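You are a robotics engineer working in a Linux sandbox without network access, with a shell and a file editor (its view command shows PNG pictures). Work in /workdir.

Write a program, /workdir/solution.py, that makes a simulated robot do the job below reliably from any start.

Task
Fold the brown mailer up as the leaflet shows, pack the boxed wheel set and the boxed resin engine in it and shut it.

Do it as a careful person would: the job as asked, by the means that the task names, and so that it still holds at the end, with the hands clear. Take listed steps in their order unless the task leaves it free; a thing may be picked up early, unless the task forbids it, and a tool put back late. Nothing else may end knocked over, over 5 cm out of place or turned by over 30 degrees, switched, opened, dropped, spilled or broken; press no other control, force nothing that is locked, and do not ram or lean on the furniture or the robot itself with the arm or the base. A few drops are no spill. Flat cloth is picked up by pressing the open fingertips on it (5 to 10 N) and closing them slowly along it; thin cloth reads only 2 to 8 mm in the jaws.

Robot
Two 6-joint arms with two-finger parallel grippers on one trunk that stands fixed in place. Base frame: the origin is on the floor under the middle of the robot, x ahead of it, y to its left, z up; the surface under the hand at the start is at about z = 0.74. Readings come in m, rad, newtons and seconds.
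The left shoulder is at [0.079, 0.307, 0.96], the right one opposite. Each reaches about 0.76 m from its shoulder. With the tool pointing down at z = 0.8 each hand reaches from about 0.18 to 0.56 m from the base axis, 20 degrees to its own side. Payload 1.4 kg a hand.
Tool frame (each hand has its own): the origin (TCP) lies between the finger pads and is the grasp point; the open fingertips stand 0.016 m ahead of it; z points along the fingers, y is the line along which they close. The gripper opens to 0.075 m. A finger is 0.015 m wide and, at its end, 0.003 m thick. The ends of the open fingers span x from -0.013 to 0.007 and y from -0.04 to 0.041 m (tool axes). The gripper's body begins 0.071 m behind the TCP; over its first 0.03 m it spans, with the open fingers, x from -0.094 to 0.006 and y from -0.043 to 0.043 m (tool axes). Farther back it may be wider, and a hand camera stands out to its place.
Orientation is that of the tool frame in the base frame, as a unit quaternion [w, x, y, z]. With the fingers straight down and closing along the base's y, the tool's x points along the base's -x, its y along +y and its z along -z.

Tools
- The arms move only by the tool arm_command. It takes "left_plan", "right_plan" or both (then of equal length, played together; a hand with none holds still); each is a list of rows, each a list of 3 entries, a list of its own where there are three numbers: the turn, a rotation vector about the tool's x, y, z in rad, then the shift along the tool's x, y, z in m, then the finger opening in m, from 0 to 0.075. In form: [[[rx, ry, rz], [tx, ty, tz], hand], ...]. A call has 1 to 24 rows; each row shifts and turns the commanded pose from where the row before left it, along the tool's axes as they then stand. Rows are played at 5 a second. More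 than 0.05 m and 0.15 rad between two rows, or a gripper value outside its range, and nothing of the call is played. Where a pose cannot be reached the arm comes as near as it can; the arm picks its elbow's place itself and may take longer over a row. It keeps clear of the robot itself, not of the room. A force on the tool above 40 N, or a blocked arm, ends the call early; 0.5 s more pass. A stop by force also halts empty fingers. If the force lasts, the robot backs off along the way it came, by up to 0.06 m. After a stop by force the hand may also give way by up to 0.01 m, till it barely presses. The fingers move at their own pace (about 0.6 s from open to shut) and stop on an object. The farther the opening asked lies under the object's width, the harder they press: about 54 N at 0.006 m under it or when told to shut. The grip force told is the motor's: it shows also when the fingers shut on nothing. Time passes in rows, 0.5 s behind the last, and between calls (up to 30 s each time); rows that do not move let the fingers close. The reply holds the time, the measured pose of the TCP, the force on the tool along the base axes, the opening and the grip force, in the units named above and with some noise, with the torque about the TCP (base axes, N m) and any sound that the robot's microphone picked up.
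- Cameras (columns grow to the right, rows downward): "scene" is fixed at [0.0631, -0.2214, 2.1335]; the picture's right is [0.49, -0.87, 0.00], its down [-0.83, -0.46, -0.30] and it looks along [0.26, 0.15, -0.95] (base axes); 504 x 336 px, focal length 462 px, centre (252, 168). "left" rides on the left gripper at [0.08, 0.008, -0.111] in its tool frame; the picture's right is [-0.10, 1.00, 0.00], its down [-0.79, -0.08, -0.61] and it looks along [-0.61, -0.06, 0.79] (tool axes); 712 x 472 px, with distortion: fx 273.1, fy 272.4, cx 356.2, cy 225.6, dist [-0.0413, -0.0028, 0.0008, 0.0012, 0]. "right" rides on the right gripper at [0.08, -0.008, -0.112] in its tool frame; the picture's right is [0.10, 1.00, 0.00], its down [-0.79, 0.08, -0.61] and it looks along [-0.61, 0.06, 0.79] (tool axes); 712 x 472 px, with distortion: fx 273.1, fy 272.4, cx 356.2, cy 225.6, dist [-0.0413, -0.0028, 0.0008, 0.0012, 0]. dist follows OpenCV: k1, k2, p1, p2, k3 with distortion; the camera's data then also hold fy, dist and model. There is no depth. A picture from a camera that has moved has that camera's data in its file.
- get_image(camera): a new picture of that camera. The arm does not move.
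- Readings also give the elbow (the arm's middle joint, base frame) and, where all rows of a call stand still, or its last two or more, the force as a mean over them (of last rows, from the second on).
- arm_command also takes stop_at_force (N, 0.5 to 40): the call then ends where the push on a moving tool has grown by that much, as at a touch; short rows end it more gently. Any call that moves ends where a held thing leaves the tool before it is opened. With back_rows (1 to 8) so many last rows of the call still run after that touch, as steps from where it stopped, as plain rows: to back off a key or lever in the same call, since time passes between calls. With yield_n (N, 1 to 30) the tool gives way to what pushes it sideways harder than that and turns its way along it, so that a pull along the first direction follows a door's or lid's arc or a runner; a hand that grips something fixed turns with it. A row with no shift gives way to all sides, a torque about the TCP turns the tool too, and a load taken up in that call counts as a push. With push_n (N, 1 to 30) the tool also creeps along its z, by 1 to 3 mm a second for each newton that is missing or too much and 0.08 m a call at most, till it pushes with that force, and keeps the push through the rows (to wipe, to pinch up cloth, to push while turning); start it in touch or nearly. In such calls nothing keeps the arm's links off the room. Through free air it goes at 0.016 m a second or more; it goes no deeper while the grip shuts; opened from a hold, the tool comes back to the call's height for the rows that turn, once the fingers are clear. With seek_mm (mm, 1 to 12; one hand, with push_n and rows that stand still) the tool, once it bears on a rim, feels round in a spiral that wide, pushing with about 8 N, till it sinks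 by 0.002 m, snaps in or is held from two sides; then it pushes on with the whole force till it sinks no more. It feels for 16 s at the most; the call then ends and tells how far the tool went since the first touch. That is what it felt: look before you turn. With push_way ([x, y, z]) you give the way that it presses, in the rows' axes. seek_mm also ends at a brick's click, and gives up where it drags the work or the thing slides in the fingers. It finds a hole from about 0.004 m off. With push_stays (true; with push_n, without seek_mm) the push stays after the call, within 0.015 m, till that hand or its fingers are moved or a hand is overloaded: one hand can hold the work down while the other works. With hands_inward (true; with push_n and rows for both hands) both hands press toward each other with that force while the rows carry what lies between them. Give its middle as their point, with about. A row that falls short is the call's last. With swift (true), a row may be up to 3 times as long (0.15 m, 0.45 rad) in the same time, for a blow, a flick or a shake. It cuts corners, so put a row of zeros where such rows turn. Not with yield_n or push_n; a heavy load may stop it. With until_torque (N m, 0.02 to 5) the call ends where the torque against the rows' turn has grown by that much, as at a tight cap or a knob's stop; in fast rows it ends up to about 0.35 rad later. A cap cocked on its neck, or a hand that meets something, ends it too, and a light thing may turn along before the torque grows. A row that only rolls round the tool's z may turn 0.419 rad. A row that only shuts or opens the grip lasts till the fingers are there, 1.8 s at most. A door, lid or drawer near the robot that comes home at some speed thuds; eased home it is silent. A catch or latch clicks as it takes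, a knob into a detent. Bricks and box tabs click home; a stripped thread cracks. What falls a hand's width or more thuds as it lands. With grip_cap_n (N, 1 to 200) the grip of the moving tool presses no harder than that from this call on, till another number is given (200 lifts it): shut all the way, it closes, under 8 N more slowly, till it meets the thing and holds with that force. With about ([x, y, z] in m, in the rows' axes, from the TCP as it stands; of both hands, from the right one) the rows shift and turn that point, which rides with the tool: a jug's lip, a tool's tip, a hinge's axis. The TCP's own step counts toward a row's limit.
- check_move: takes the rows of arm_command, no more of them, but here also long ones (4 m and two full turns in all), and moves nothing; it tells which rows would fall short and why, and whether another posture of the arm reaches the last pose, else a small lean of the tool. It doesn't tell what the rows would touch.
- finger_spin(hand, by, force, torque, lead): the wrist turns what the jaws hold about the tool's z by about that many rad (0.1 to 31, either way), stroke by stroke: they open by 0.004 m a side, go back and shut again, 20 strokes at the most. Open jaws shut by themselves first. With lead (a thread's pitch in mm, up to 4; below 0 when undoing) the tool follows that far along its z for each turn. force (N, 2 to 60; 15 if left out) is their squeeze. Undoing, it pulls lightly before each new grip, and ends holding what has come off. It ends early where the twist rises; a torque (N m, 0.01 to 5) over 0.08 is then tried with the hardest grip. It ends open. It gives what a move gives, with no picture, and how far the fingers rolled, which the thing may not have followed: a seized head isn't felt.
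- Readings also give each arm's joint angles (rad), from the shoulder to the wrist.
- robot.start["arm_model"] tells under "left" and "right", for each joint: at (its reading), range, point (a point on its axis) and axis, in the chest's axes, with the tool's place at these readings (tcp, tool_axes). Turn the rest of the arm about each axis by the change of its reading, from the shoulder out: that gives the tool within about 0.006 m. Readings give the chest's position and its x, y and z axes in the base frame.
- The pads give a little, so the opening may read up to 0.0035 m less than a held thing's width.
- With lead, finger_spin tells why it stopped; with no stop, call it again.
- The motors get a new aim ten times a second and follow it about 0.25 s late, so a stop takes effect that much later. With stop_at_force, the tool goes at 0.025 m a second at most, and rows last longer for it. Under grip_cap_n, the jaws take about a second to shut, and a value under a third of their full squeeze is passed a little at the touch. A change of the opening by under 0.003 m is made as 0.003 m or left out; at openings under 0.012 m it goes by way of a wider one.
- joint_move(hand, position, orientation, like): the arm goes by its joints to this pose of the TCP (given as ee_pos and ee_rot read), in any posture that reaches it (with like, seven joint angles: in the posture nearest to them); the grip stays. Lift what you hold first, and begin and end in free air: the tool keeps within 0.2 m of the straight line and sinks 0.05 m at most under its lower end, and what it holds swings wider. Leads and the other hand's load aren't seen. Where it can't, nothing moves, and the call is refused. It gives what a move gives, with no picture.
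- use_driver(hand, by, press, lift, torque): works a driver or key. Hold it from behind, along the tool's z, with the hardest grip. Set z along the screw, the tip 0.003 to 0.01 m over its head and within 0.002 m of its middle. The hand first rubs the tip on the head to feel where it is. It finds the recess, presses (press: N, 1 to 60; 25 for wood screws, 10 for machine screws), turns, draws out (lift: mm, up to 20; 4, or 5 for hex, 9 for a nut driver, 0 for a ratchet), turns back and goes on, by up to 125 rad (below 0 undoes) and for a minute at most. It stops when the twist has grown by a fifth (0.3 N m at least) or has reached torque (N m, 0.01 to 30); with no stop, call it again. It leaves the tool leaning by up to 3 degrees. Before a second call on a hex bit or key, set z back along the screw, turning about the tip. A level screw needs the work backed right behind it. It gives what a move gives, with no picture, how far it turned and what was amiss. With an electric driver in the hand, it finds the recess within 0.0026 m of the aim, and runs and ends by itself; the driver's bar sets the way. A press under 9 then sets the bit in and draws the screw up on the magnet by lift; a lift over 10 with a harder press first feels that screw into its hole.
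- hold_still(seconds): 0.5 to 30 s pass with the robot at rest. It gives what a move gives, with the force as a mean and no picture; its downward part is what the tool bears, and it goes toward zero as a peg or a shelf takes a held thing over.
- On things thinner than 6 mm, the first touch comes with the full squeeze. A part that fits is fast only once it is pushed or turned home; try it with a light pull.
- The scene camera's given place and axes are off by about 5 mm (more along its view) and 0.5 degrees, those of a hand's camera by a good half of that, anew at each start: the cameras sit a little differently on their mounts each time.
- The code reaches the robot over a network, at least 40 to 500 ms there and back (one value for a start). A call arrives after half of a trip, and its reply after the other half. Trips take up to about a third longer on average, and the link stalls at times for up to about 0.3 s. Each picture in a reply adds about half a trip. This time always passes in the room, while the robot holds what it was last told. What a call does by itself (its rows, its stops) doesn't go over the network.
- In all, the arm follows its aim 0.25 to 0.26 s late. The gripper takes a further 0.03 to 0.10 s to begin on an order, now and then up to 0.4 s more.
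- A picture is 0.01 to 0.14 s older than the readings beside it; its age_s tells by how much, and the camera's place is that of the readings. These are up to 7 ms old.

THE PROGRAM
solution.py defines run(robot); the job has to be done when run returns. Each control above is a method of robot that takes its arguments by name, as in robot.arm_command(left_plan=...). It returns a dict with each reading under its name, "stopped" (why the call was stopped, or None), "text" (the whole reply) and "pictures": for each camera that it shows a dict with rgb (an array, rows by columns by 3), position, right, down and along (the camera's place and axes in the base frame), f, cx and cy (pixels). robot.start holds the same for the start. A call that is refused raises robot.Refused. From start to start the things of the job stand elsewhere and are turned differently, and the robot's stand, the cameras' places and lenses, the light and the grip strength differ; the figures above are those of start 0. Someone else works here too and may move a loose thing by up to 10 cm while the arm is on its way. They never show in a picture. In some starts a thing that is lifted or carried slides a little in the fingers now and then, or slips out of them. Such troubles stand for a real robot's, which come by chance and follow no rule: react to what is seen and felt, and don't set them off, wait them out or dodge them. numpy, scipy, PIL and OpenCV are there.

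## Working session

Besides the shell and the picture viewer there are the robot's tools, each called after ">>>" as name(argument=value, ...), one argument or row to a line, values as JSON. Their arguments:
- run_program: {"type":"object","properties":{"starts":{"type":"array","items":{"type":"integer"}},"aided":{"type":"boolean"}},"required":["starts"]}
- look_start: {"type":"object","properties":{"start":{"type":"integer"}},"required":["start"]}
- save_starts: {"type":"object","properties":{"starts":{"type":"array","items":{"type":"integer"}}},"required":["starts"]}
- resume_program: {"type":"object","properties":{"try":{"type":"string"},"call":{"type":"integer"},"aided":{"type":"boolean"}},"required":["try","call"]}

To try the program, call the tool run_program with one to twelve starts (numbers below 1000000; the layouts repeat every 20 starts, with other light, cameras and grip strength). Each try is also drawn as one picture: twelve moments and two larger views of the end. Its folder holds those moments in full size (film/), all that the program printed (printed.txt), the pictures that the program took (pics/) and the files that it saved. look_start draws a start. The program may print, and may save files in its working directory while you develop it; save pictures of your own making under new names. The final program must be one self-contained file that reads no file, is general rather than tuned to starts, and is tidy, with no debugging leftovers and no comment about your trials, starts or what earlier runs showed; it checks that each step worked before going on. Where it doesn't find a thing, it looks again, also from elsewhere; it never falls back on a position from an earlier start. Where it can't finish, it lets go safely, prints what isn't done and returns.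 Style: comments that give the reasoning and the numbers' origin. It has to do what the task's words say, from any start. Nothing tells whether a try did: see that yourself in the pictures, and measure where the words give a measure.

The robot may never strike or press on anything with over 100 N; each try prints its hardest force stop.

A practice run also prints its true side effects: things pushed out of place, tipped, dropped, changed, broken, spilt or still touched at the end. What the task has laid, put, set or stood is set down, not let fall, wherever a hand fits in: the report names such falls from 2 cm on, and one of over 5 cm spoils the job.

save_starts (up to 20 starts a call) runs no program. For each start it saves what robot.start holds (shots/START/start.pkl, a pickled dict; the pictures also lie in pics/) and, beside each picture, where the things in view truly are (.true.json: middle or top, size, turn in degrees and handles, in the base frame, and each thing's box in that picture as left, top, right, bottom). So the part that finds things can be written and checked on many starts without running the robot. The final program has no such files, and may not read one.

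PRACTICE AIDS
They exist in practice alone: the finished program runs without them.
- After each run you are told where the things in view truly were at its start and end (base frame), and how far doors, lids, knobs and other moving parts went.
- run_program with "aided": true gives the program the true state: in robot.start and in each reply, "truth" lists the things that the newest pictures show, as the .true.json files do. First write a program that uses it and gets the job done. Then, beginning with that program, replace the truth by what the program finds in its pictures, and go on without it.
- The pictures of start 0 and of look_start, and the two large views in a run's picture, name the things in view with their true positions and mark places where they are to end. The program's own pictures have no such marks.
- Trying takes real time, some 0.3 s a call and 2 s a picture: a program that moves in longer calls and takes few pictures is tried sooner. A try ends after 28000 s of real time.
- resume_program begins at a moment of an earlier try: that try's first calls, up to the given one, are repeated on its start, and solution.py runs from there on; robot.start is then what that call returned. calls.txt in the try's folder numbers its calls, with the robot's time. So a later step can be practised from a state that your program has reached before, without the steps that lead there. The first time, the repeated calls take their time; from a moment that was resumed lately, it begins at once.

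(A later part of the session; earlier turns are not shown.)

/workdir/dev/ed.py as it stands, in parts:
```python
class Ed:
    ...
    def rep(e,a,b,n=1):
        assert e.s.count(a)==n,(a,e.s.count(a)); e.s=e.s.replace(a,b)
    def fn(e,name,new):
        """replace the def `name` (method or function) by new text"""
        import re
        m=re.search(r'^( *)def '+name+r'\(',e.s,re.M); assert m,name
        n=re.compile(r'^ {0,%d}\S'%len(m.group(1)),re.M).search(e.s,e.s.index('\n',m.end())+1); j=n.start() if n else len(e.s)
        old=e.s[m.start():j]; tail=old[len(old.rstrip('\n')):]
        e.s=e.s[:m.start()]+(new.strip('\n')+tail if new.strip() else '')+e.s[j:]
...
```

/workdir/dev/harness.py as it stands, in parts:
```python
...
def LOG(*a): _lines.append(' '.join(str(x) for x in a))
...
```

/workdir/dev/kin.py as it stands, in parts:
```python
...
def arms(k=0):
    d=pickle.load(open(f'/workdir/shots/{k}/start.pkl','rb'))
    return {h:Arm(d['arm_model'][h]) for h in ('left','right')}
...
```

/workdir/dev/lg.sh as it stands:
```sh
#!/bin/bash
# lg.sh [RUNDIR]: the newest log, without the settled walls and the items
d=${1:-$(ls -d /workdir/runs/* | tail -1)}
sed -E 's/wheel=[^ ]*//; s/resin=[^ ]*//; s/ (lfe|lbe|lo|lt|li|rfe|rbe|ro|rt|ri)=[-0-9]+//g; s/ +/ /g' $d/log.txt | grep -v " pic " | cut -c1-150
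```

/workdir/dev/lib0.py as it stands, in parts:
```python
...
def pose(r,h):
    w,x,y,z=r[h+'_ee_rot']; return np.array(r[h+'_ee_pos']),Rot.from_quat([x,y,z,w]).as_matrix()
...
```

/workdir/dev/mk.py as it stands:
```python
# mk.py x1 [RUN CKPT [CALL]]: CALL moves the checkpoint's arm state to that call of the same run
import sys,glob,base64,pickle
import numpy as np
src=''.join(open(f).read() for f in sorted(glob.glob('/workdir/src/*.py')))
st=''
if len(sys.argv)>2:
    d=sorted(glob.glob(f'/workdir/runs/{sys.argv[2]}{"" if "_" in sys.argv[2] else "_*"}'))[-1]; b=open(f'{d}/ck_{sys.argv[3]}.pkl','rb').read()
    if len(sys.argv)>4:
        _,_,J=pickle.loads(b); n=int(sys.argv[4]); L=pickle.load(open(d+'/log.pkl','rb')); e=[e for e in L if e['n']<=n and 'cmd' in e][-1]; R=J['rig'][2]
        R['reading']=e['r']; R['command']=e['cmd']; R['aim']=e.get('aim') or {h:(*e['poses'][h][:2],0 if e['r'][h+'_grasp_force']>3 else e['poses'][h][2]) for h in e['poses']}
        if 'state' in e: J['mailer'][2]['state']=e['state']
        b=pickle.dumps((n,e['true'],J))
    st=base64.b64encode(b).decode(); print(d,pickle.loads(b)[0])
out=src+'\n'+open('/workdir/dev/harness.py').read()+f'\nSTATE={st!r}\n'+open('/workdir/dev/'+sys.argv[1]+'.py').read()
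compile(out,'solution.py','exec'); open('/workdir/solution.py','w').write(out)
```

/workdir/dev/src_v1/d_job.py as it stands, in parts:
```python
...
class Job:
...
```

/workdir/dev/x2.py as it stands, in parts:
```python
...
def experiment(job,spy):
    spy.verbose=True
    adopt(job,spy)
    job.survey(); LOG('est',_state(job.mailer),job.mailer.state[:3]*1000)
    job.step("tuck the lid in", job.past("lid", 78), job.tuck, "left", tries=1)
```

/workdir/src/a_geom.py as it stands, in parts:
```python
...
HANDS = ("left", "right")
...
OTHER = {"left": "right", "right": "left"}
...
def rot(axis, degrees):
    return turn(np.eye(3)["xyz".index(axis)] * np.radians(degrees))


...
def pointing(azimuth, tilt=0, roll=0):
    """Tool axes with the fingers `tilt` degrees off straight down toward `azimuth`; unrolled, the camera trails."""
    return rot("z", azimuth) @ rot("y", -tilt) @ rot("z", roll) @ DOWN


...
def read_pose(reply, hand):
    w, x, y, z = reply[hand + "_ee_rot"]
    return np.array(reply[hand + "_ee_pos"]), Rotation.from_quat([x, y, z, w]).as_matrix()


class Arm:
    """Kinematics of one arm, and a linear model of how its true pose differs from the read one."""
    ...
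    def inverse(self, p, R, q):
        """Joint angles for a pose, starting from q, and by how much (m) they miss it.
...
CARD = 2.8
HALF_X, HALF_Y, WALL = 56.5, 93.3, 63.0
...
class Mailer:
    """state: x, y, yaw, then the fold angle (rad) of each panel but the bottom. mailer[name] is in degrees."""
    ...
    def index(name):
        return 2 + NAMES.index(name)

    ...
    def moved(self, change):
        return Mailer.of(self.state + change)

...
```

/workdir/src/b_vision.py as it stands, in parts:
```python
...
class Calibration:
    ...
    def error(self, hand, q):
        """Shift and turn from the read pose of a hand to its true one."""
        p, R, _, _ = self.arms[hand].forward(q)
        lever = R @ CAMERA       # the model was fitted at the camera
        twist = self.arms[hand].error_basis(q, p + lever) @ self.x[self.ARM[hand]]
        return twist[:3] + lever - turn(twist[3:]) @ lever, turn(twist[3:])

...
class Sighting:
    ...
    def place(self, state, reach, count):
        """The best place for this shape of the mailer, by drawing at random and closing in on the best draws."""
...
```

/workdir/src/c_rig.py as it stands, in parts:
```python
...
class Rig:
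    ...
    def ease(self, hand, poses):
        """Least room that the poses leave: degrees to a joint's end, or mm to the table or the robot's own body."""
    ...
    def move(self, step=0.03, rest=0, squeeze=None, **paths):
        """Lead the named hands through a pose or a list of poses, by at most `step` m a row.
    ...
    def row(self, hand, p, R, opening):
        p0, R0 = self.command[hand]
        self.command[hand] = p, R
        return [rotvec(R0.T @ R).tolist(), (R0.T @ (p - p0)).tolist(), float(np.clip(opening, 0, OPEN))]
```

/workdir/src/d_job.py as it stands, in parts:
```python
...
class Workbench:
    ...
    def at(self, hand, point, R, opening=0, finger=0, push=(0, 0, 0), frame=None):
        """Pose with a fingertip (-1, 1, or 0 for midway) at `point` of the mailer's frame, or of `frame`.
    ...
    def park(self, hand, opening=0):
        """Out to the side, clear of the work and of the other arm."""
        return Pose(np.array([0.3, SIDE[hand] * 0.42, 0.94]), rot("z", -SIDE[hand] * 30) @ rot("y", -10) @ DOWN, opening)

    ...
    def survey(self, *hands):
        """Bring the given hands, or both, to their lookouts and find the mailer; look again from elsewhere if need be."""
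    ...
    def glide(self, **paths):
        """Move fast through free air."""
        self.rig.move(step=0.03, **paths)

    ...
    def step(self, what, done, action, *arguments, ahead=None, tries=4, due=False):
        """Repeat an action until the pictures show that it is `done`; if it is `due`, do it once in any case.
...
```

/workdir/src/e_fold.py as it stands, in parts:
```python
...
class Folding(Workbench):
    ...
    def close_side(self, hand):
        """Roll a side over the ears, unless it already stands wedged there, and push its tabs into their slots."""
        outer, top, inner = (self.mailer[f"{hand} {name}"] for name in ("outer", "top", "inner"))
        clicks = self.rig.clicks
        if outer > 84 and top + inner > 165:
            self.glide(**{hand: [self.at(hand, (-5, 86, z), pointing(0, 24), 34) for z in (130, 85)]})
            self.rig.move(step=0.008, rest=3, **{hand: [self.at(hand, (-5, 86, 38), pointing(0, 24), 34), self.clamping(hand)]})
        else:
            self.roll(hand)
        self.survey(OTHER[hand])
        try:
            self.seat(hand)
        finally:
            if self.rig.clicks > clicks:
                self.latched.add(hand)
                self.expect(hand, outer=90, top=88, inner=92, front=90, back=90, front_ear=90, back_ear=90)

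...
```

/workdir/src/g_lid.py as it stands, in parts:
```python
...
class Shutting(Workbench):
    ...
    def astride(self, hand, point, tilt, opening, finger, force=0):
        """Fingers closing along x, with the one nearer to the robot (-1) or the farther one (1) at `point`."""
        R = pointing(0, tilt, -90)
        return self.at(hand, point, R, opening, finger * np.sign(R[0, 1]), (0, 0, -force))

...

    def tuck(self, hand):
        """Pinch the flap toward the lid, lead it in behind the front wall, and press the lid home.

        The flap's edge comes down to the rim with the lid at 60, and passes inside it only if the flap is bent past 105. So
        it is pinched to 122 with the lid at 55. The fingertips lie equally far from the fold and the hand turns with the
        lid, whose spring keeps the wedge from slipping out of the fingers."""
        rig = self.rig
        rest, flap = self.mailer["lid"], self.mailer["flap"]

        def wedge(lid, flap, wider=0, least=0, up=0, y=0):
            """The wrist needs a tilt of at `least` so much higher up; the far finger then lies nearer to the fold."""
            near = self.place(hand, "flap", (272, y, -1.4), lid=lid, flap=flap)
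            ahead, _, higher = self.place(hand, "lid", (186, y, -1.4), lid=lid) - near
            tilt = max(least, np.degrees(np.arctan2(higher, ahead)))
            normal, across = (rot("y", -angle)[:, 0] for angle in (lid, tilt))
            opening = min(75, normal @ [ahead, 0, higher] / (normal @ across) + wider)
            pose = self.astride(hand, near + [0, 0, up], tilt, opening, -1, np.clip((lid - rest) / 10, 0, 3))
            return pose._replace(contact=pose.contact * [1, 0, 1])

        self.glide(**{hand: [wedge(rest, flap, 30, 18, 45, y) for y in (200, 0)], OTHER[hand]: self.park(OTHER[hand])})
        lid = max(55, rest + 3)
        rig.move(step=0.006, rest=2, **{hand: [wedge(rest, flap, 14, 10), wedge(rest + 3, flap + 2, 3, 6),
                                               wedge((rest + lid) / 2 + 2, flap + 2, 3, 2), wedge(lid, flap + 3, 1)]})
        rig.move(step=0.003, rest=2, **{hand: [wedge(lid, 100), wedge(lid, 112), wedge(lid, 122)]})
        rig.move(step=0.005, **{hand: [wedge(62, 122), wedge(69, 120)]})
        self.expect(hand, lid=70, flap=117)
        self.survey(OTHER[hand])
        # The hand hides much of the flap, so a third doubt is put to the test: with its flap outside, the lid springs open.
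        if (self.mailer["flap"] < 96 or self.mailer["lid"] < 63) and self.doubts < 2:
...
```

```bash
cd /workdir && sed -n '/^def pointing/,/^# ----/p' src/a_geom.py; cat > /tmp/reach.py <<'EOF'
import pickle,glob,json,numpy as np
exec(''.join(open(f).read() for f in sorted(glob.glob('/workdir/src/*.py'))))
class Rb: pass
r=Rb(); r.start=pickle.load(open(sorted(glob.glob('/workdir/shots/*/start.pkl'))[0],'rb'))
job=Job(r)
np.set_printoptions(precision=2,suppress=True)
for az in (-90,-97,-105):
  for tilt in (45,55,65):
    for roll in (0,90,-90):
        out=[]
        R=pointing(az,tilt,roll)
        for x in (0.35,0.39,0.425,0.46):
            job.mailer=Mailer(x,0,0)
            out.append(job.rig.ease('right',[job.at('right',(62,10,35),R)]))
        print(az,tilt,roll,np.round(out),'toolx',R[:,0],'z',R[:,2])
xs=[]
for f in sorted(glob.glob('/workdir/shots/*/pics/*scene.true.json')):
    T=json.load(open(f)); T=T if isinstance(T,list) else T.get('things',T)
    for t in T:
        if 'leaflet' in t['name']: xs.append((f.split('/')[3],t.get('centre'),t.get('size')))
for x in xs[:20]: print(x)
EOF
python3 /tmp/reach.py
```

```text
def pointing(azimuth, tilt=0, roll=0):
    """Tool axes with the fingers `tilt` degrees off straight down toward `azimuth`; unrolled, the camera trails."""
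    return rot("z", azimuth) @ rot("y", -tilt) @ rot("z", roll) @ DOWN


def toward(dx, dy, camera):
    """Tool axes with the fingers slanting by dx and dy degrees toward x and y, and the camera at azimuth `camera`."""
    z = unit(np.array([*np.tan(np.radians([dx, dy])), -1]))
    return turn(unit(np.cross([0, 0, -1], z)) * np.arccos(-z[2])) @ rot("z", camera + 180) @ DOWN


def edgewise(azimuth, camera):
    """Tool axes with the fingers in a panel's plane toward `azimuth`, the camera to their left (1) or right (-1)."""
    return pointing(azimuth, 90, -90 * camera)


def read_pose(reply, hand):
    w, x, y, z = reply[hand + "_ee_rot"]
    return np.array(reply[hand + "_ee_pos"]), Rotation.from_quat([x, y, z, w]).as_matrix()


class Arm:
    """Kinematics of one arm, and a linear model of how its true pose differs from the read one."""

    JOINTS = [0, 1, 3, 4, 5, 6]                              # the third of the seven readings never moves
    STIFFNESS = np.array([80, 80, 80, 10, 10, 10])           # N m / rad: motor torque over the joint's lag
    DRAG = np.radians([0.17, 0.4, 0.35, 0.25, 0.25, 0.28])   # friction leaves a joint this far behind its command
    USUAL = np.array([0, 0.2, 1.6, 1.3, 1.57, 0])            # elbow up, fingers down
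    # Spread of the error terms: six joint zeros, sag of four joints, shift and tilt of the arm's foot.
    # The wrist takes most of the 2 to 6 degrees by which the hands are said to be off.
    SPREAD = np.r_[np.radians([0.7, 1.0, 1.0, 3.5, 3.0, 3.0]), np.radians([0.5, 0.4, 0.6, 0.6]),
                   0.013, 0.011, 0.008, np.radians([0.8, 1.2])]

    def __init__(self, model, chest):
        j = self.JOINTS
        self.q0 = np.array(model["at"])[j]
        self.limits = np.array(model["range"])[j]
        self.points = np.array(model["point"])[j] + chest
        self.axes = unit(np.array(model["axis"])[j])
        self.tcp = np.array(model["tcp"]) + chest
        self.tool = turn(rotvec(np.array(model["tool_axes"]).T))

    def forward(self, q):
        """TCP, tool axes, and a point and the direction of each joint's axis."""
        R, t, points, axes = np.eye(3), np.zeros(3), [], []
        for point, axis, angle in zip(self.points, self.axes, q - self.q0):
            points.append(R @ point + t)
            axes.append(R @ axis)
            R = R @ turn(axis * angle)
            t = points[-1] - R @ point
        return R @ self.tcp + t, R @ self.tool, np.array(points), np.array(axes)

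    def inverse(self, p, R, q):
        """Joint angles for a pose, starting from q, and by how much (m) they miss it.

        A degree counts as one millimetre only, so at a joint's end the hand leans and keeps its place."""
        low, high = (self.limits + [0.03, -0.03]).T
        for _ in range(30):
            p1, R1, points, axes = self.forward(q)
            miss = np.r_[p - p1, 0.057 * rotvec(R @ R1.T)]
            J = np.vstack([np.cross(axes, p1 - points).T, 0.057 * axes.T])
            # Damped least squares; a joint that would pass its end is left out and the step worked out again.
            for _ in range(3):
                step = np.linalg.solve(J.T @ J + 5e-5 * np.eye(6), J.T @ miss)
                blocked = (step > 0) & (q >= high) | (step < 0) & (q <= low)
                if not blocked.any():
                    break
                J = J * ~blocked
            if np.abs(step).max() < 2e-4:
                break
            q = np.clip(q + step * min(1.0, 0.4 / np.abs(step).max()), low, high)
        return q, np.linalg.norm(miss)

    def jacobian(self, q, at):
        """Shift of the point `at` and turn of the tool for each joint's turn."""
        _, _, points, axes = self.forward(q)
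        return np.vstack([np.cross(axes, at - points).T, axes.T])

    def lead(self, q, at, force):
        """The joint angles to command so that the soft arm stands at q and pushes with `force` at `at`."""
        q = q + force @ self.jacobian(q, at)[:3] / self.STIFFNESS
        return np.clip(q, self.limits[:, 0] + 0.03, self.limits[:, 1] - 0.03)

    def error_basis(self, q, at):
        """Shift of the point `at` and turn of the tool for each error term."""
        _, R, points, axes = self.forward(q)
        J = self.jacobian(q, at)
        # A joint sags with the lever of the hand's weight, here as a share of the longest lever.
        lever = dot(axes, np.cross(points[5] - points, [0, 0, -1.0]))[1:5] / [0.45, 0.3, 0.11, 0.04]
        tilt = np.vstack([np.cross(np.eye(3)[:2], at - points[0]).T, np.eye(3)[:, :2]])
        return np.hstack([J, J[:, 1:5] * lever, np.eye(6)[:, :3], tilt])


# --------------------------------------------------------------------------- the mailer
-90 45 0 [40. 39. 38. 37.] toolx [-0.    0.71 -0.71] z [ 0.   -0.71 -0.71]
-90 45 90 [37. 36. 36. 26.] toolx [-1. -0. -0.] z [ 0.   -0.71 -0.71]
-90 45 -90 [-55. -62. -67. -72.] toolx [ 1.  0. -0.] z [ 0.   -0.71 -0.71]
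-90 55 0 [20. 20. 20. 20.] toolx [-0.    0.57 -0.82] z [ 0.   -0.82 -0.57]
-90 55 90 [27. 27. 26. 26.] toolx [-1. -0. -0.] z [ 0.   -0.82 -0.57]
-90 55 -90 [-44. -50. -54. -57.] toolx [ 1.  0. -0.] z [ 0.   -0.82 -0.57]
-90 65 0 [-7. -7. -7. -7.] toolx [-0.    0.42 -0.91] z [ 0.   -0.91 -0.42]
-90 65 90 [18. 17. 17. 16.] toolx [-1. -0. -0.] z [ 0.   -0.91 -0.42]
-90 65 -90 [-28. -33. -36. -38.] toolx [ 1.  0. -0.] z [ 0.   -0.91 -0.42]
-97 45 0 [37. 36. 35. 35.] toolx [ 0.09  0.7  -0.71] z [-0.09 -0.7  -0.71]
-97 45 90 [35. 34. 33. -9.] toolx [-0.99  0.12 -0.  ] z [-0.09 -0.7  -0.71]
-97 45 -90 [-133. -136. -143. -155.] toolx [ 0.99 -0.12 -0.  ] z [-0.09 -0.7  -0.71]
-97 55 0 [20. 20. 20. 20.] toolx [ 0.07  0.57 -0.82] z [-0.1  -0.81 -0.57]
-97 55 90 [25. 24. 24.  5.] toolx [-0.99  0.12 -0.  ] z [-0.1  -0.81 -0.57]
-97 55 -90 [-111. -116. -125. -142.] toolx [ 0.99 -0.12 -0.  ] z [-0.1  -0.81 -0.57]
-97 65 0 [-7. -7. -7. -7.] toolx [ 0.05  0.42 -0.91] z [-0.11 -0.9  -0.42]
-97 65 90 [15. 14. 14. 12.] toolx [-0.99  0.12 -0.  ] z [-0.11 -0.9  -0.42]
-97 65 -90 [ -88.  -95. -109. -131.] toolx [ 0.99 -0.12 -0.  ] z [-0.11 -0.9  -0.42]
-105 45 0 [34. 34. 34. 22.] toolx [ 0.18  0.68 -0.71] z [-0.18 -0.68 -0.71]
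-105 45 90 [ 33.  33.   7. -23.] toolx [-0.97  0.26 -0.  ] z [-0.18 -0.68 -0.71]
-105 45 -90 [-119. -123. -130. -143.] toolx [ 0.97 -0.26 -0.  ] z [-0.18 -0.68 -0.71]
-105 55 0 [20. 20. 20. 20.] toolx [ 0.15  0.55 -0.82] z [-0.21 -0.79 -0.57]
-105 55 90 [ 23.  23.   7. -25.] toolx [-0.97  0.26 -0.  ] z [-0.21 -0.79 -0.57]
-105 55 -90 [ -94.  -99. -109. -127.] toolx [ 0.97 -0.26 -0.  ] z [-0.21 -0.79 -0.57]
-105 65 0 [-7. -7. -7. -7.] toolx [ 0.11  0.41 -0.91] z [-0.23 -0.88 -0.42]
-105 65 90 [ 13.  13.  -1. -26.] toolx [-0.97  0.26 -0.  ] z [-0.23 -0.88 -0.42]
-105 65 -90 [ -72.  -80.  -94. -117.] toolx [ 0.97 -0.26 -0.  ] z [-0.23 -0.88 -0.42]
```

```bash
cd /workdir && cat dev/ed.py && python3 - <<'EOF'
exec(open('/workdir/dev/ed.py').read())
with Ed('g_') as e:
    e.rep('''    def tuck(self, hand):
''','''    def backing(self, hand, gap=0, y=15, z=30):
        """The flat side of the shut fingers `gap` mm behind the back wall; the camera then hangs clear of the box's side."""
        return self.at(hand, (HALF_X + CARD / 2 + 2 + gap, y, z), pointing(-92, 60, 90))

    def tuck(self, hand):
''')
    e.rep('''        lid, whose spring keeps the wedge from slipping out of the fingers."""
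        rig = self.rig
''','''        lid, whose spring keeps the wedge from slipping out of the fingers. The other hand backs the light box, which would
        otherwise slide away from the pinch and let the lid sink too early."""
        rig, other = self.rig, OTHER[hand]
''')
    e.rep('''        self.glide(**{hand: [wedge(rest, flap, 30, 18, 45, y) for y in (200, 0)], OTHER[hand]: self.park(OTHER[hand])})
''','''        behind = [self.backing(other, 15, 200, 130), self.backing(other, 15, 60, 50), self.backing(other, 12)]
        self.glide(**{hand: [wedge(rest, flap, 30, 18, 45, y) for y in (200, 0)], other: behind})
        rig.move(step=0.004, **{other: self.backing(other)})
''')
    e.rep('''        self.survey(OTHER[hand])
''','''        rig.move(step=0.015, **{other: behind[::-1]})
        self.survey(other)
''')
EOF
python3 dev/mk.py x2 104_start234 553
```

```text
class Ed:
    def __init__(e,name):
        import glob; e.p=glob.glob(f'/workdir/src/{name}*.py')[0]; e.s=open(e.p).read()
    def __enter__(e): return e
    def __exit__(e,t,*a):
        if t is None: open(e.p,'w').write(e.s)
    def rep(e,a,b,n=1):
        assert e.s.count(a)==n,(a,e.s.count(a)); e.s=e.s.replace(a,b)
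    def fn(e,name,new):
        """replace the def `name` (method or function) by new text"""
        import re
        m=re.search(r'^( *)def '+name+r'\(',e.s,re.M); assert m,name
        n=re.compile(r'^ {0,%d}\S'%len(m.group(1)),re.M).search(e.s,e.s.index('\n',m.end())+1); j=n.start() if n else len(e.s)
        old=e.s[m.start():j]; tail=old[len(old.rstrip('\n')):]
        e.s=e.s[:m.start()]+(new.strip('\n')+tail if new.strip() else '')+e.s[j:]
    def doc(e,name,text):
        """set the docstring of def `name`"""
        import re,textwrap
        m=re.search(r'^( *)def '+name+r'\(.*\n( *"""(?s:.*?)"""\n)?',e.s,re.M); assert m,name
        ind=m.group(1)+'    '; ps=[' '.join(p.split()) for p in text.strip().split('\n\n')]; ps[0]='"""'+ps[0]; ps[-1]+='"""'
        body='\n\n'.join(textwrap.fill(p,124,initial_indent=ind,subsequent_indent=ind) for p in ps)+'\n'
        e.s=e.s[:m.start(2) if m.group(2) else m.end()]+body+e.s[m.end():]
/workdir/runs/104_start234 553
```

>>> resume_program(
  try="103_start234",
  call=548,
  aided=true,
)

```text
start 234: the program ran to its end; ended at 1202 s after 26 calls; force stops 0; side effects: none; picture: runs/110_start234/film.png
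truly, at the start (base frame, m): brown mailer middle [0.253, -0.026, 0.741], turned -116.0 degrees; boxed wheel set middle [0.446, 0.226, 0.749], turned -135.0 degrees; brown mailer inside top [0.256, -0.028, 0.743], turned -116.0 degrees; boxed resin engine middle [0.469, -0.28, 0.749], turned -44.0 degrees; brown mailer left wall top middle [0.323, 0.117, 0.741], turned to 0.0 degrees (shut 90.0, open 0.0); brown mailer left inner wall middle [0.339, 0.148, 0.741], turned to 0.0 degrees (shut 90.0, open 0.0); brown mailer left outer wall middle [0.308, 0.086, 0.741], turned to -0.0 degrees (shut 90.0, open 0.0); brown mailer left front ear middle [0.226, 0.115, 0.741], turned to -0.0 degrees (shut 90.0, open 0.0); brown mailer left back ear middle [0.381, 0.038, 0.741], turned to 0.0 degrees (shut 90.0, open 0.0); brown mailer front wall middle [0.174, 0.012, 0.741], turned to 0.0 degrees (shut 90.0, open 0.0); brown mailer back wall middle [0.332, -0.065, 0.741], turned to -0.0 degrees (shut 90.0, open 0.0); brown mailer left lid wing middle [0.456, -0.009, 0.741], turned to 0.0 degrees (shut 90.0, open 0.0); brown mailer lid middle [0.409, -0.104, 0.741], turned to -0.0 degrees (shut 90.0, open 0.0); brown mailer right inner wall middle [0.167, -0.2, 0.741], turned to 0.0 degrees (shut 90.0, open 0.0); brown mailer right front ear middle [0.124, -0.091, 0.741], turned to -0.0 degrees (shut 90.0, open 0.0); brown mailer right outer wall middle [0.197, -0.138, 0.741], turned to -0.0 degrees (shut 90.0, open 0.0)
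truly, at the end (base frame, m): brown mailer right wall top middle [0.378, -0.092, 0.804], turned to 92.7 degrees (shut 90.0, open 0.0); brown mailer left wall top middle [0.38, 0.089, 0.804], turned to 92.8 degrees (shut 90.0, open 0.0); brown mailer right outer wall middle [0.378, -0.095, 0.773], turned to 89.6 degrees (shut 90.0, open 0.0); brown mailer left outer wall middle [0.38, 0.092, 0.773], turned to 89.6 degrees (shut 90.0, open 0.0); brown mailer right lid wing middle [0.379, -0.082, 0.779], turned to 93.4 degrees (shut 90.0, open 0.0); brown mailer left lid wing middle [0.381, 0.08, 0.779], turned to 92.7 degrees (shut 90.0, open 0.0); brown mailer right inner wall middle [0.378, -0.088, 0.773], turned to 86.7 degrees (shut 90.0, open 0.0); brown mailer left inner wall middle [0.38, 0.085, 0.773], turned to 86.6 degrees (shut 90.0, open 0.0); brown mailer lid middle [0.379, -0.001, 0.802], turned to 91.2 degrees (shut 90.0, open 0.0); brown mailer front wall middle [0.322, -0.001, 0.773], turned to 89.2 degrees (shut 90.0, open 0.0); mailer leaflet middle [0.667, -0.039, 0.873], turned -90.0 degrees
truly, parts that move: brown mailer left wall top turns from 90 (shut) to 0 (open) degrees: 0 at the start, 0 to 92.8 on the way, 92.8 at the end; brown mailer left inner wall turns from 90 (shut) to 0 (open) degrees: 0 at the start, 0 to 86.6 on the way, 86.6 at the end; brown mailer left outer wall turns from 90 (shut) to 0 (open) degrees: -0 at the start, -0 to 89.6 on the way, 89.6 at the end; brown mailer left front ear turns from 90 (shut) to 0 (open) degrees: -0 at the start, -0 to 89.5 on the way, 89.5 at the end; brown mailer left back ear turns from 90 (shut) to 0 (open) degrees: 0 at the start, 0 to 0 on the way, 0 at the end; brown mailer front wall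 turns from 90 (shut) to 0 (open) degrees: 0 at the start, 0 to 90.3 on the way, 89.2 at the end; brown mailer back wall turns from 90 (shut) to 0 (open) degrees: -0 at the start, -0 to 91.2 on the way, 91.2 at the end; brown mailer left lid wing turns from 90 (shut) to 0 (open) degrees: 0 at the start, 0 to 92.7 on the way, 92.7 at the end
```

```bash
cd /workdir; dev/lg.sh
```

```text
start M=(381,-3,0,-1,0) rw=93 T=78
554 L -48,209,243 F0.2,-0.4,-1.0 R -48,208,242 F-0.4,0.1,-0.5 
 M (381, -3, 0, -1, 0) F=90 B=91 L=31 T=78 lw=93 rw=93
est F=90 B=90 L=33 T=79 lw=93 rw=98 [382.5 -5.1 -11.1]
STEP 556 tuck the lid in t=1150
557 L -46,2,185|25,1,208 F-0.6,0.3,0.5 g74/0 R 71,27,42 F1.1,-7.9,-3.4 {'right hand out of reach, approached as far as the arm can': 'row 20 (row 20: 
558 R 71,25,41 F3.0,-10.8,-3.6 {'right hand out of reach, approached as far as the arm can': 'row 1 (row 1: the arm would meet the other arm; short by
559 R 71,25,40 F2.6,-10.2,-3.5 {'right hand out of reach, approached as far as the arm can': 'row 1 (row 1: the arm would meet the other arm; short by
560 R 71,25,40 F2.6,-10.2,-3.5 {'right hand out of reach, approached as far as the arm can': 'row 1 (row 1: the arm would meet the other arm; short by
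561 L -60,1,100|5,1,107 F-0.5,-0.1,-3.1 g66/1 M=(381,-4,0,-1,0) T=88 L=50 
562 L -39,1,85|-1,2,103 F0.1,0.2,-2.3 g42/2 M=(385,-3,0,0,0) T=116 L=58 
563 L -42,2,60|-6,2,89 F-0.3,0.3,-2.6 g45/1 T=115 L=70 
564 R 77,196,132 F0.0,1.2,0.4 
565 R -49,207,241 F-0.4,0.4,0.4 
 M (385, -3, 0, 0, 0) F=90 B=91 L=70 T=115 lw=93 rw=93
568 L -56,2,78|-11,2,87 F-0.5,0.2,-2.9 g45/0 T=104 
569 L -74,1,70|-9,1,82 F-1.4,0.2,-2.0 g66/0 M=(384,-2,0,0,0) T=102 L=74 
570 L -80,1,64|-15,1,75 F-1.4,0.2,-2.3 g66/1 M=(381,-2,0,0,0) T=99 L=80 
571 L -80,1,57|-16,2,69 F-0.9,0.4,-3.4 g66/0 T=94 L=85 F=89 
572 L -84,2,50|-19,2,60 F-0.5,0.0,-14.5 g66/2 M=(379,-1,0,-1,0) T=88 L=91 
573 L -82,3,51|-17,3,62 F-0.6,-0.0,-6.7 g66/0 
574 L -81,3,52|-16,3,63 F-0.5,-0.2,-0.4 g66/0 
575 L -81,3,52|-16,3,63 F-0.6,-0.2,0.8 g66/0 
576 L -81,2,152|-16,2,165 F-0.5,0.4,-0.1 g66/0 
577 L -49,211,242 F0.1,-0.3,-1.0 R -50,208,240 F-0.4,0.5,0.9 
 M (379, -1, 0, -1, 0) F=89 B=91 L=91 T=88 lw=93 rw=93
CKPT end 579
```

```bash
cd /workdir && grep -h "out of reach" runs/110_start234/log.txt | cut -c1-400 | head -2; cat > dev/x4.py <<'EOF'
exec_adopt=None
def adopt(job,spy):
    rig=job.rig; rig.reading=spy.start
    rig.command={h:read_pose(spy.start,h) for h in HANDS}; rig.slack={h:np.zeros(6) for h in HANDS}
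    rig.aim={h:rig.pose(h) for h in HANDS}
    job.resuming=True; job.seen=job.mailer.moved(0); job.doubts=0
def experiment(job,spy):
    adopt(job,spy); job.survey(); rig=job.rig; hand='left'
    def wedge(lid, flap, wider=0, least=0, up=0, y=0):
        near = job.place(hand, "flap", (272, y, -1.4), lid=lid, flap=flap)
        ahead, _, higher = job.place(hand, "lid", (186, y, -1.4), lid=lid) - near
        tilt = max(least, np.degrees(np.arctan2(higher, ahead)))
        normal, across = (rot("y", -angle)[:, 0] for angle in (lid, tilt))
        opening = min(75, normal @ [ahead, 0, higher] / (normal @ across) + wider)
        return job.astride(hand, near + [0, 0, up], tilt, opening, -1)
    L=[wedge(32,85,30,18,45,200),wedge(32,85,30,18,45),wedge(32,85,14,10),wedge(55,88,1),wedge(55,122),wedge(69,120)]
    def cmd(h,pose):
        q=rig.arms[h].inverse(pose.p,pose.R,Arm.USUAL)[0]; s,t=rig.calibration.error(h,q); return pose.p-s,t.T@pose.R,pose.opening
    for az,tilt,roll,y,z in ((-92,60,90,15,30),(-92,60,90,35,25),(-92,68,90,15,30),(-92,68,90,30,35),(-92,52,90,15,15),(-92,52,90,30,15),(-100,60,90,15,25),(-100,55,70,15,25),(-100,55,45,15,25),(-105,50,0,15,30),(-105,50,0,40,30),(-92,74,90,15,42)):
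        R=pointing(az,tilt,roll); P=[job.at('right',p,R) for p in ((75,200,130),(60,y,z))]; P+=P[-1:]*4
        keep=dict(rig.command)
        plans={h+'_plan':[rig.row(h,*cmd(h,p)) for p in path] for h,path in (('left',L),('right',P))}
        rig.command=keep
        try: r=spy._r.check_move(**plans); LOG(az,tilt,roll,y,z,round(rig.ease('right',P[-1:])),r['text'][:230].replace('\n',' '))
        except spy.Refused as x: LOG(az,tilt,roll,y,z,'refused',str(x)[:150])
EOF
python3 dev/mk.py x4 104_start234 553
```

```text
557  L -46,2,185|25,1,208 F-0.6,0.3,0.5 g74/0 R 71,27,42 F1.1,-7.9,-3.4  {'right hand out of reach, approached as far as the arm can': 'row 20 (row 20: the arm would meet the other arm; short by 0.018 m and 0.0 rad)'}
558  R 71,25,41 F3.0,-10.8,-3.6  {'right hand out of reach, approached as far as the arm can': 'row 1 (row 1: the arm would meet the other arm; short by 0.017 m and 0.0 rad)'}
/workdir/runs/104_start234 553
```

>>> resume_program(
  try="103_start234",
  call=548,
  aided=true,
)

```text
start 234: the program ran to its end; ended at 1154 s after 15 calls; force stops 0; side effects: none; picture: runs/111_start234/film.png
truly, at the start (base frame, m): brown mailer middle [0.253, -0.026, 0.741], turned -116.0 degrees; boxed wheel set middle [0.446, 0.226, 0.749], turned -135.0 degrees; brown mailer inside top [0.256, -0.028, 0.743], turned -116.0 degrees; boxed resin engine middle [0.469, -0.28, 0.749], turned -44.0 degrees; brown mailer left wall top middle [0.323, 0.117, 0.741], turned to 0.0 degrees (shut 90.0, open 0.0); brown mailer left inner wall middle [0.339, 0.148, 0.741], turned to 0.0 degrees (shut 90.0, open 0.0); brown mailer left outer wall middle [0.308, 0.086, 0.741], turned to -0.0 degrees (shut 90.0, open 0.0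); brown mailer left front ear middle [0.226, 0.115, 0.741], turned to -0.0 degrees (shut 90.0, open 0.0); brown mailer left back ear middle [0.381, 0.038, 0.741], turned to 0.0 degrees (shut 90.0, open 0.0); brown mailer front wall middle [0.174, 0.012, 0.741], turned to 0.0 degrees (shut 90.0, open 0.0); brown mailer back wall middle [0.332, -0.065, 0.741], turned to -0.0 degrees (shut 90.0, open 0.0); brown mailer left lid wing middle [0.456, -0.009, 0.741], turned to 0.0 degrees (shut 90.0, open 0.0); brown mailer lid middle [0.409, -0.104, 0.741], turned to -0.0 degrees (shut 90.0, open 0.0); brown mailer right inner wall middle [0.167, -0.2, 0.741], turned to 0.0 degrees (shut 90.0, open 0.0); brown mailer right front ear middle [0.124, -0.091, 0.741], turned to -0.0 degrees (shut 90.0, open 0.0); brown mailer right outer wall middle [0.197, -0.138, 0.741], turned to -0.0 degrees (shut 90.0, open 0.0)
truly, at the end (base frame, m): brown mailer middle [0.381, -0.003, 0.741], turned -91.0 degrees; boxed wheel set middle [0.387, 0.031, 0.752], turned 179.0 degrees; brown mailer inside top [0.385, -0.004, 0.743], turned -91.0 degrees; boxed resin engine middle [0.388, -0.036, 0.752], turned 1.0 degrees; brown mailer right lid wing middle [0.386, -0.084, 0.839], turned to 93.4 degrees (shut 90.0, open 0.0); brown mailer left lid wing middle [0.389, 0.077, 0.839], turned to 92.7 degrees (shut 90.0, open 0.0); brown mailer right wall top middle [0.38, -0.094, 0.804], turned to 92.7 degrees (shut 90.0, open 0.0); brown mailer left wall top middle [0.382, 0.087, 0.804], turned to 92.8 degrees (shut 90.0, open 0.0); brown mailer tuck flap middle [0.352, -0.003, 0.888], turned to 78.0 degrees (shut 90.0, open 0.0); brown mailer right outer wall middle [0.38, -0.097, 0.773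], turned to 89.6 degrees (shut 90.0, open 0.0); brown mailer left outer wall middle [0.383, 0.09, 0.773], turned to 89.6 degrees (shut 90.0, open 0.0); brown mailer right inner wall middle [0.38, -0.09, 0.773], turned to 86.6 degrees (shut 90.0, open 0.0); brown mailer left inner wall middle [0.382, 0.083, 0.773], turned to 86.6 degrees (shut 90.0, open 0.0); brown mailer lid middle [0.407, -0.004, 0.851], turned to 30.8 degrees (shut 90.0, open 0.0); brown mailer front wall middle [0.325, -0.003, 0.773], turned to 90.3 degrees (shut 90.0, open 0.0); brown mailer back wall middle [0.437, -0.004, 0.773], turned to 91.2 degrees (shut 90.0, open 0.0)
truly, parts that move: brown mailer left wall top turns from 90 (shut) to 0 (open) degrees: 0 at the start, 0 to 92.8 on the way, 92.8 at the end; brown mailer left inner wall turns from 90 (shut) to 0 (open) degrees: 0 at the start, 0 to 86.6 on the way, 86.6 at the end; brown mailer left outer wall turns from 90 (shut) to 0 (open) degrees: -0 at the start, -0 to 89.6 on the way, 89.6 at the end; brown mailer left front ear turns from 90 (shut) to 0 (open) degrees: -0 at the start, -0 to -0 on the way, -0 at the end; brown mailer left back ear turns from 90 (shut) to 0 (open) degrees: 0 at the start, 0 to 0 on the way, 0 at the end; brown mailer front wall turns from 90 (shut) to 0 (open) degrees: 0 at the start, 0 to 90.3 on the way, 90.3 at the end; brown mailer back wall turns from 90 (shut) to 0 (open) degrees: -0 at the start, -0 to 91.2 on the way, 91.2 at the end; brown mailer left lid wing turns from 90 (shut) to 0 (open) degrees: 0 at the start, 0 to 92.7 on the way, 92.7 at the end
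```

```bash
cd /workdir; d=$(ls -d runs/* | tail -1); cut -c1-260 $d/log.txt
```

```text
  M (381, -3, 0, -1, 0) F=90 B=91 L=31 T=78 lfe=90 lbe=90 lo=90 lt=93 li=87 lw=93 rfe=90 rbe=90 ro=90 rt=93 ri=87 rw=93|lw+9
-92 60 90 15 30 20 every row is in reach
-92 60 90 35 25 19 every row is in reach
-92 68 90 15 30 12 every row is in reach
-92 68 90 30 35 12 every row is in reach
-92 52 90 15 15 25 left hand would fall short: row 2, 3, 4, 5, 6 (row 2: the arm would meet the other arm; short by 0.008 m and 0.0 rad; another posture of the arm reaches the last pose)
-92 52 90 30 15 25 every row is in reach
-100 60 90 15 25 18 left hand would fall short: row 2, 3, 4, 5, 6 (row 2: the arm would meet the other arm; short by 0.007 m and 0.0 rad; another posture of the arm reaches the last pose) right hand would fall short: row 1 (row 1: joint 4 at its end 
-100 55 70 15 25 23 left hand would fall short: row 2, 3 (row 2: the arm would meet the other arm; short by 0.011 m and 0.0 rad; another posture of the arm reaches the last pose) right hand would fall short: row 2, 3 (row 2: the arm would meet the ot
-100 55 45 15 25 21 every row is in reach
-105 50 0 15 30 28 left hand would fall short: row 2, 3, 4, 5 (row 2: the arm would meet the other arm; short by 0.008 m and 0.0 rad; another posture of the arm reaches the last pose)
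-105 50 0 40 30 27 every row is in reach
-92 74 90 15 42 7 right hand would fall short: row 1 (row 1: joint 4 at its end (1 is at the shoulder); short by 0.006 m and 0.052 rad; another posture of the arm reaches the last pose)
CKPT end 556
```

```bash
cd /workdir && python3 - <<'EOF'
s=open('dev/x4.py').read()
i=s.index("    L=[wedge")
s=s[:i]+'''    def cmd(h,pose):
        q=rig.arms[h].inverse(pose.p,pose.R,Arm.USUAL)[0]; s,t=rig.calibration.error(h,q); return pose.p-s,t.T@pose.R,pose.opening
    for place in ((0.38,0,0),(0.35,-0.04,0),(0.42,-0.04,0),(0.38,0.04,0),(0.38,-0.03,0.13),(0.38,-0.03,-0.13)):
      job.mailer.state[:3]=place
      for tilt,z in ((60,30),(66,35)):
        out=[]
        for st in ((32,85,30,18,45),(32,85,14,10),(55,88,1),(55,122),(69,120)):
            R=pointing(-92,tilt,90); ys=list(range(130,-60,-10))
            P=[job.at('right',(75,200,130),R)]*2+[job.at('right',(60,y,z),R) for y in ys]
            L=[wedge(32,85,30,18,45,200)]+[wedge(*st)]*(len(P)-1)
            keep=dict(rig.command)
            plans={h+'_plan':[rig.row(h,*cmd(h,p)) for p in path] for h,path in (('left',L),('right',P))}
            rig.command=keep
            t=spy._r.check_move(**plans)['text']
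            m=re.search(r'right hand would fall short.*?\\(row (\\d+): ([^;]*)',t)
            out.append('ok' if not m else '%d%s'%(([200,200]+ys)[int(m.group(1))-1],'' if 'other arm' in m.group(2) else '('+m.group(2)[:8]+')')+('L' if 'left hand' in t else ''))
        LOG(place,tilt,*out)
'''
open('dev/x4.py','w').write(s)
EOF
python3 dev/mk.py x4 104_start234 553
```

```text
/workdir/runs/104_start234 553
```

>>> resume_program(
  try="103_start234",
  call=548,
  aided=true,
)

```text
start 234: the program ran to its end; ended at 1166 s after 63 calls; force stops 0; side effects: none; picture: runs/112_start234/film.png
truly, at the start (base frame, m): brown mailer middle [0.253, -0.026, 0.741], turned -116.0 degrees; boxed wheel set middle [0.446, 0.226, 0.749], turned -135.0 degrees; brown mailer inside top [0.256, -0.028, 0.743], turned -116.0 degrees; boxed resin engine middle [0.469, -0.28, 0.749], turned -44.0 degrees; brown mailer left wall top middle [0.323, 0.117, 0.741], turned to 0.0 degrees (shut 90.0, open 0.0); brown mailer left inner wall middle [0.339, 0.148, 0.741], turned to 0.0 degrees (shut 90.0, open 0.0); brown mailer left outer wall middle [0.308, 0.086, 0.741], turned to -0.0 degrees (shut 90.0, open 0.0); brown mailer left front ear middle [0.226, 0.115, 0.741], turned to -0.0 degrees (shut 90.0, open 0.0); brown mailer left back ear middle [0.381, 0.038, 0.741], turned to 0.0 degrees (shut 90.0, open 0.0); brown mailer front wall middle [0.174, 0.012, 0.741], turned to 0.0 degrees (shut 90.0, open 0.0); brown mailer back wall middle [0.332, -0.065, 0.741], turned to -0.0 degrees (shut 90.0, open 0.0); brown mailer left lid wing middle [0.456, -0.009, 0.741], turned to 0.0 degrees (shut 90.0, open 0.0); brown mailer lid middle [0.409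, -0.104, 0.741], turned to -0.0 degrees (shut 90.0, open 0.0); brown mailer right inner wall middle [0.167, -0.2, 0.741], turned to 0.0 degrees (shut 90.0, open 0.0); brown mailer right front ear middle [0.124, -0.091, 0.741], turned to -0.0 degrees (shut 90.0, open 0.0); brown mailer right outer wall middle [0.197, -0.138, 0.741], turned to -0.0 degrees (shut 90.0, open 0.0)
truly, at the end (base frame, m): brown mailer middle [0.381, -0.003, 0.741], turned -91.0 degrees; boxed wheel set middle [0.387, 0.031, 0.752], turned 179.0 degrees; brown mailer inside top [0.385, -0.004, 0.743], turned -91.0 degrees; boxed resin engine middle [0.388, -0.036, 0.752], turned 1.0 degrees; brown mailer right lid wing middle [0.386, -0.084, 0.839], turned to 93.4 degrees (shut 90.0, open 0.0); brown mailer left lid wing middle [0.389, 0.077, 0.839], turned to 92.7 degrees (shut 90.0, open 0.0); brown mailer right wall top middle [0.38, -0.094, 0.804], turned to 92.7 degrees (shut 90.0, open 0.0); brown mailer left wall top middle [0.382, 0.087, 0.804], turned to 92.8 degrees (shut 90.0, open 0.0); brown mailer tuck flap middle [0.352, -0.003, 0.888], turned to 78.0 degrees (shut 90.0, open 0.0); brown mailer right outer wall middle [0.38, -0.097, 0.773], turned to 89.6 degrees (shut 90.0, open 0.0); brown mailer left outer wall middle [0.383, 0.09, 0.773], turned to 89.6 degrees (shut 90.0, open 0.0); brown mailer right inner wall middle [0.38, -0.09, 0.773], turned to 86.6 degrees (shut 90.0, open 0.0); brown mailer left inner wall middle [0.382, 0.083, 0.773], turned to 86.6 degrees (shut 90.0, open 0.0); brown mailer lid middle [0.407, -0.004, 0.851], turned to 30.8 degrees (shut 90.0, open 0.0); brown mailer front wall middle [0.325, -0.003, 0.773], turned to 90.3 degrees (shut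 90.0, open 0.0); brown mailer back wall middle [0.437, -0.004, 0.773], turned to 91.2 degrees (shut 90.0, open 0.0)
truly, parts that move: brown mailer left wall top turns from 90 (shut) to 0 (open) degrees: 0 at the start, 0 to 92.8 on the way, 92.8 at the end; brown mailer left inner wall turns from 90 (shut) to 0 (open) degrees: 0 at the start, 0 to 86.6 on the way, 86.6 at the end; brown mailer left outer wall turns from 90 (shut) to 0 (open) degrees: -0 at the start, -0 to 89.6 on the way, 89.6 at the end; brown mailer left front ear turns from 90 (shut) to 0 (open) degrees: -0 at the start, -0 to -0 on the way, -0 at the end; brown mailer left back ear turns from 90 (shut) to 0 (open) degrees: 0 at the start, 0 to 0 on the way, 0 at the end; brown mailer front wall turns from 90 (shut) to 0 (open) degrees: 0 at the start, 0 to 90.3 on the way, 90.3 at the end; brown mailer back wall turns from 90 (shut) to 0 (open) degrees: -0 at the start, -0 to 91.2 on the way, 91.2 at the end; brown mailer left lid wing turns from 90 (shut) to 0 (open) degrees: 0 at the start, 0 to 92.7 on the way, 92.7 at the end
```

```bash
cd /workdir; d=$(ls -d runs/* | tail -1); cut -c1-260 $d/log.txt
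```

```text
  M (381, -3, 0, -1, 0) F=90 B=91 L=31 T=78 lfe=90 lbe=90 lo=90 lt=93 li=87 lw=93 rfe=90 rbe=90 ro=90 rt=93 ri=87 rw=93|lw+9
(0.38, 0, 0) 60 10 -30 -40 ok ok
(0.38, 0, 0) 66 0 -30 -50 -40 ok
(0.35, -0.04, 0) 60 40 30 -40 ok ok
(0.35, -0.04, 0) 66 30 30 -30 ok ok
(0.42, -0.04, 0) 60 200(joint 4 ) 200(joint 4 ) 200(joint 4 ) 200(joint 4 ) 200(joint 4 )
(0.42, -0.04, 0) 66 200(joint 4 ) 200(joint 4 ) 200(joint 4 ) 200(joint 4 ) 200(joint 4 )
(0.38, 0.04, 0) 60 ok ok -50 ok ok
(0.38, 0.04, 0) 66 ok ok ok -50 ok
(0.38, -0.03, 0.13) 60 200(joint 4 ) 200(joint 4 ) 200(joint 4 ) 200(joint 4 ) 200(joint 4 )
(0.38, -0.03, 0.13) 66 200(joint 4 ) 200(joint 4 ) 200(joint 4 ) 200(joint 4 ) 200(joint 4 )
(0.38, -0.03, -0.13) 60 10 -40 -50 ok ok
(0.38, -0.03, -0.13) 66 0 -20 ok ok ok
CKPT end 556
```

```bash
cd /workdir && cat > /tmp/reach.py <<'EOF'
import pickle,glob,json,numpy as np
exec(''.join(open(f).read() for f in sorted(glob.glob('/workdir/src/*.py'))))
class Rb: pass
r=Rb(); r.start=pickle.load(open('/workdir/runs/../start0/start.pkl','rb')) if False else pickle.load(open(sorted(glob.glob('/workdir/shots/*/start.pkl'))[0],'rb'))
job=Job(r)
places=((0.38,0,0),(0.35,-0.04,0),(0.42,-0.04,0),(0.42,0.04,0),(0.38,-0.03,0.13),(0.42,-0.03,0.13),(0.42,0.03,-0.13),(0.35,0.03,-0.13))
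for p,az,tilt,roll in (((60,20,30),-92,60,90),((60,20,30),-92,55,90),((60,20,25),-90,52,90),((60,20,30),-90,55,80),((72,70,45),-90,55,90),((75,70,45),-80,50,90),((80,130,100),-80,45,90),((80,150,100),-70,45,70),((80,170,120),-65,40,60)):
    out=[]
    for pl in places:
        job.mailer=Mailer(*pl); out.append(job.rig.ease('right',[job.at('right',p,pointing(az,tilt,roll))]))
    print(p,az,tilt,roll,np.round(out))
EOF
python3 /tmp/reach.py; grep -h -B1 "STEP.*tuck the lid in" runs/09[5-7]*/log.txt runs/10[0-2]*/log.txt 2>/dev/null| grep "^  M" | cut -d')' -f1 | tr -d '\n' | tr -s ' '
```

```text
(60, 20, 30) -92 60 90 [21. 19. 19. 22. 18. 18. 25. 26.]
(60, 20, 30) -92 55 90 [26. 24. 24. 27. 23. 23. 29. 31.]
(60, 20, 25) -90 52 90 [29. 28. 27. 30. 27. 26. 33. 35.]
(60, 20, 30) -90 55 80 [27. 25. 25. 28. 24. 24. 31. 33.]
(72, 70, 45) -90 55 90 [24. 23. 23. 25. 23. 23. 27. 28.]
(75, 70, 45) -80 50 90 [32. 31. 30. 34. 29. 29. 37. 36.]
(80, 130, 100) -80 45 90 [35. 34. 34. 36. 33. 29. 38. 38.]
(80, 150, 100) -70 45 70 [38. 36. 36. 39. 35. 35. 42. 31.]
(80, 170, 120) -65 40 60 [44. 42. 42. 45. 40. 40. 48. 33.]
 M (371, 2, 0, 3, 0 M (376, 1, 0, 3, 0 M (389, -7, 0, 2, 0 M (365, 11, 0, 1, 0 M (382, -2, 0, 0, 0 M (369, -5, 0, -2, 0
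```

```bash
cd /workdir && python3 - <<'EOF'
exec(open('/workdir/dev/ed.py').read())
with Ed('g_') as e:
    e.fn('backing','''
    def backing(self, hand):
        """The way in from the side, till the flat side of the shut fingers lies against the back wall.

        The fingers are flat on the camera's side, and the camera then hangs clear of the box."""
        return [self.at(hand, (HALF_X + CARD / 2 + 2 + gap, y, z), pointing(gap / 2 - 92, 55, 90))
                for gap, y, z in ((28, 150, 95), (18, 75, 45), (12, 60, 35), (6, 35, 30), (0, 20, 30))]
''')
    e.rep('''        behind = [self.backing(other, 15, 200, 130), self.backing(other, 15, 60, 50), self.backing(other, 12)]
        self.glide(**{hand: [wedge(rest, flap, 30, 18, 45, y) for y in (200, 0)], other: behind})
        rig.move(step=0.004, **{other: self.backing(other)})
        lid = max(55, rest + 3)
        rig.move(step=0.006, rest=2, **{hand: [wedge(rest, flap, 14, 10), wedge(rest + 3, flap + 2, 3, 6),
                                               wedge((rest + lid) / 2 + 2, flap + 2, 3, 2), wedge(lid, flap + 3, 1)]})
''','''        # The arms have room for each other only once the pinching hand is on its way down.
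        behind, lid = self.backing(other), max(55, rest + 3)
        self.glide(**{hand: [wedge(rest, flap, 30, 18, 45, y) for y in (200, 0)], other: behind[:2]})
        down = [wedge(rest, flap, 14, 10), wedge(rest + 3, flap + 2, 3, 6), wedge((rest + lid) / 2 + 2, flap + 2, 3, 2),
                wedge(lid, flap + 3, 1)]
        rig.move(step=0.006, rest=2, **{hand: down, other: behind[2:]})
''')
EOF
cat > /tmp/reach.py <<'EOF'
import pickle,glob,json,numpy as np
exec(''.join(open(f).read() for f in sorted(glob.glob('/workdir/src/*.py'))))
class Rb: pass
r=Rb(); r.start=pickle.load(open(sorted(glob.glob('/workdir/shots/*/start.pkl'))[0],'rb'))
job=Job(r)
for pl in ((0.38,0,0),(0.35,-0.04,0),(0.42,-0.04,0),(0.42,0.04,0),(0.38,-0.03,0.13),(0.42,-0.03,0.13),(0.42,0.03,-0.13),(0.35,0.03,-0.13),(0.46,0,0)):
    job.mailer=Mailer(*pl); print(pl,[round(job.rig.ease('right',[p])) for p in job.backing('right')])
EOF
python3 /tmp/reach.py
python3 - <<'EOF'
s=open('/workdir/dev/x2.py').read()
s=s.replace('''    job.step("tuck''','''    job.mailer.state[0]+=DX/1000
    job.step("tuck''')+'\nDX=0\n'
open('/workdir/dev/x2.py','w').write(s)
EOF
sed -i 's/^DX=.*/DX=3/' dev/x2.py; python3 dev/mk.py x2 104_start234 553
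```

```text
(0.38, 0, 0) [25, 26, 26, 26, 26]
(0.35, -0.04, 0) [23, 25, 24, 25, 24]
(0.42, -0.04, 0) [23, 24, 24, 24, 24]
(0.42, 0.04, 0) [26, 28, 27, 27, 27]
(0.38, -0.03, 0.13) [23, 24, 23, 23, 23]
(0.42, -0.03, 0.13) [23, 23, 23, 23, 23]
(0.42, 0.03, -0.13) [28, 31, 30, 30, 29]
(0.35, 0.03, -0.13) [28, 32, 31, 32, 31]
(0.46, 0, 0) [25, 26, 25, 25, 25]
/workdir/runs/104_start234 553
```

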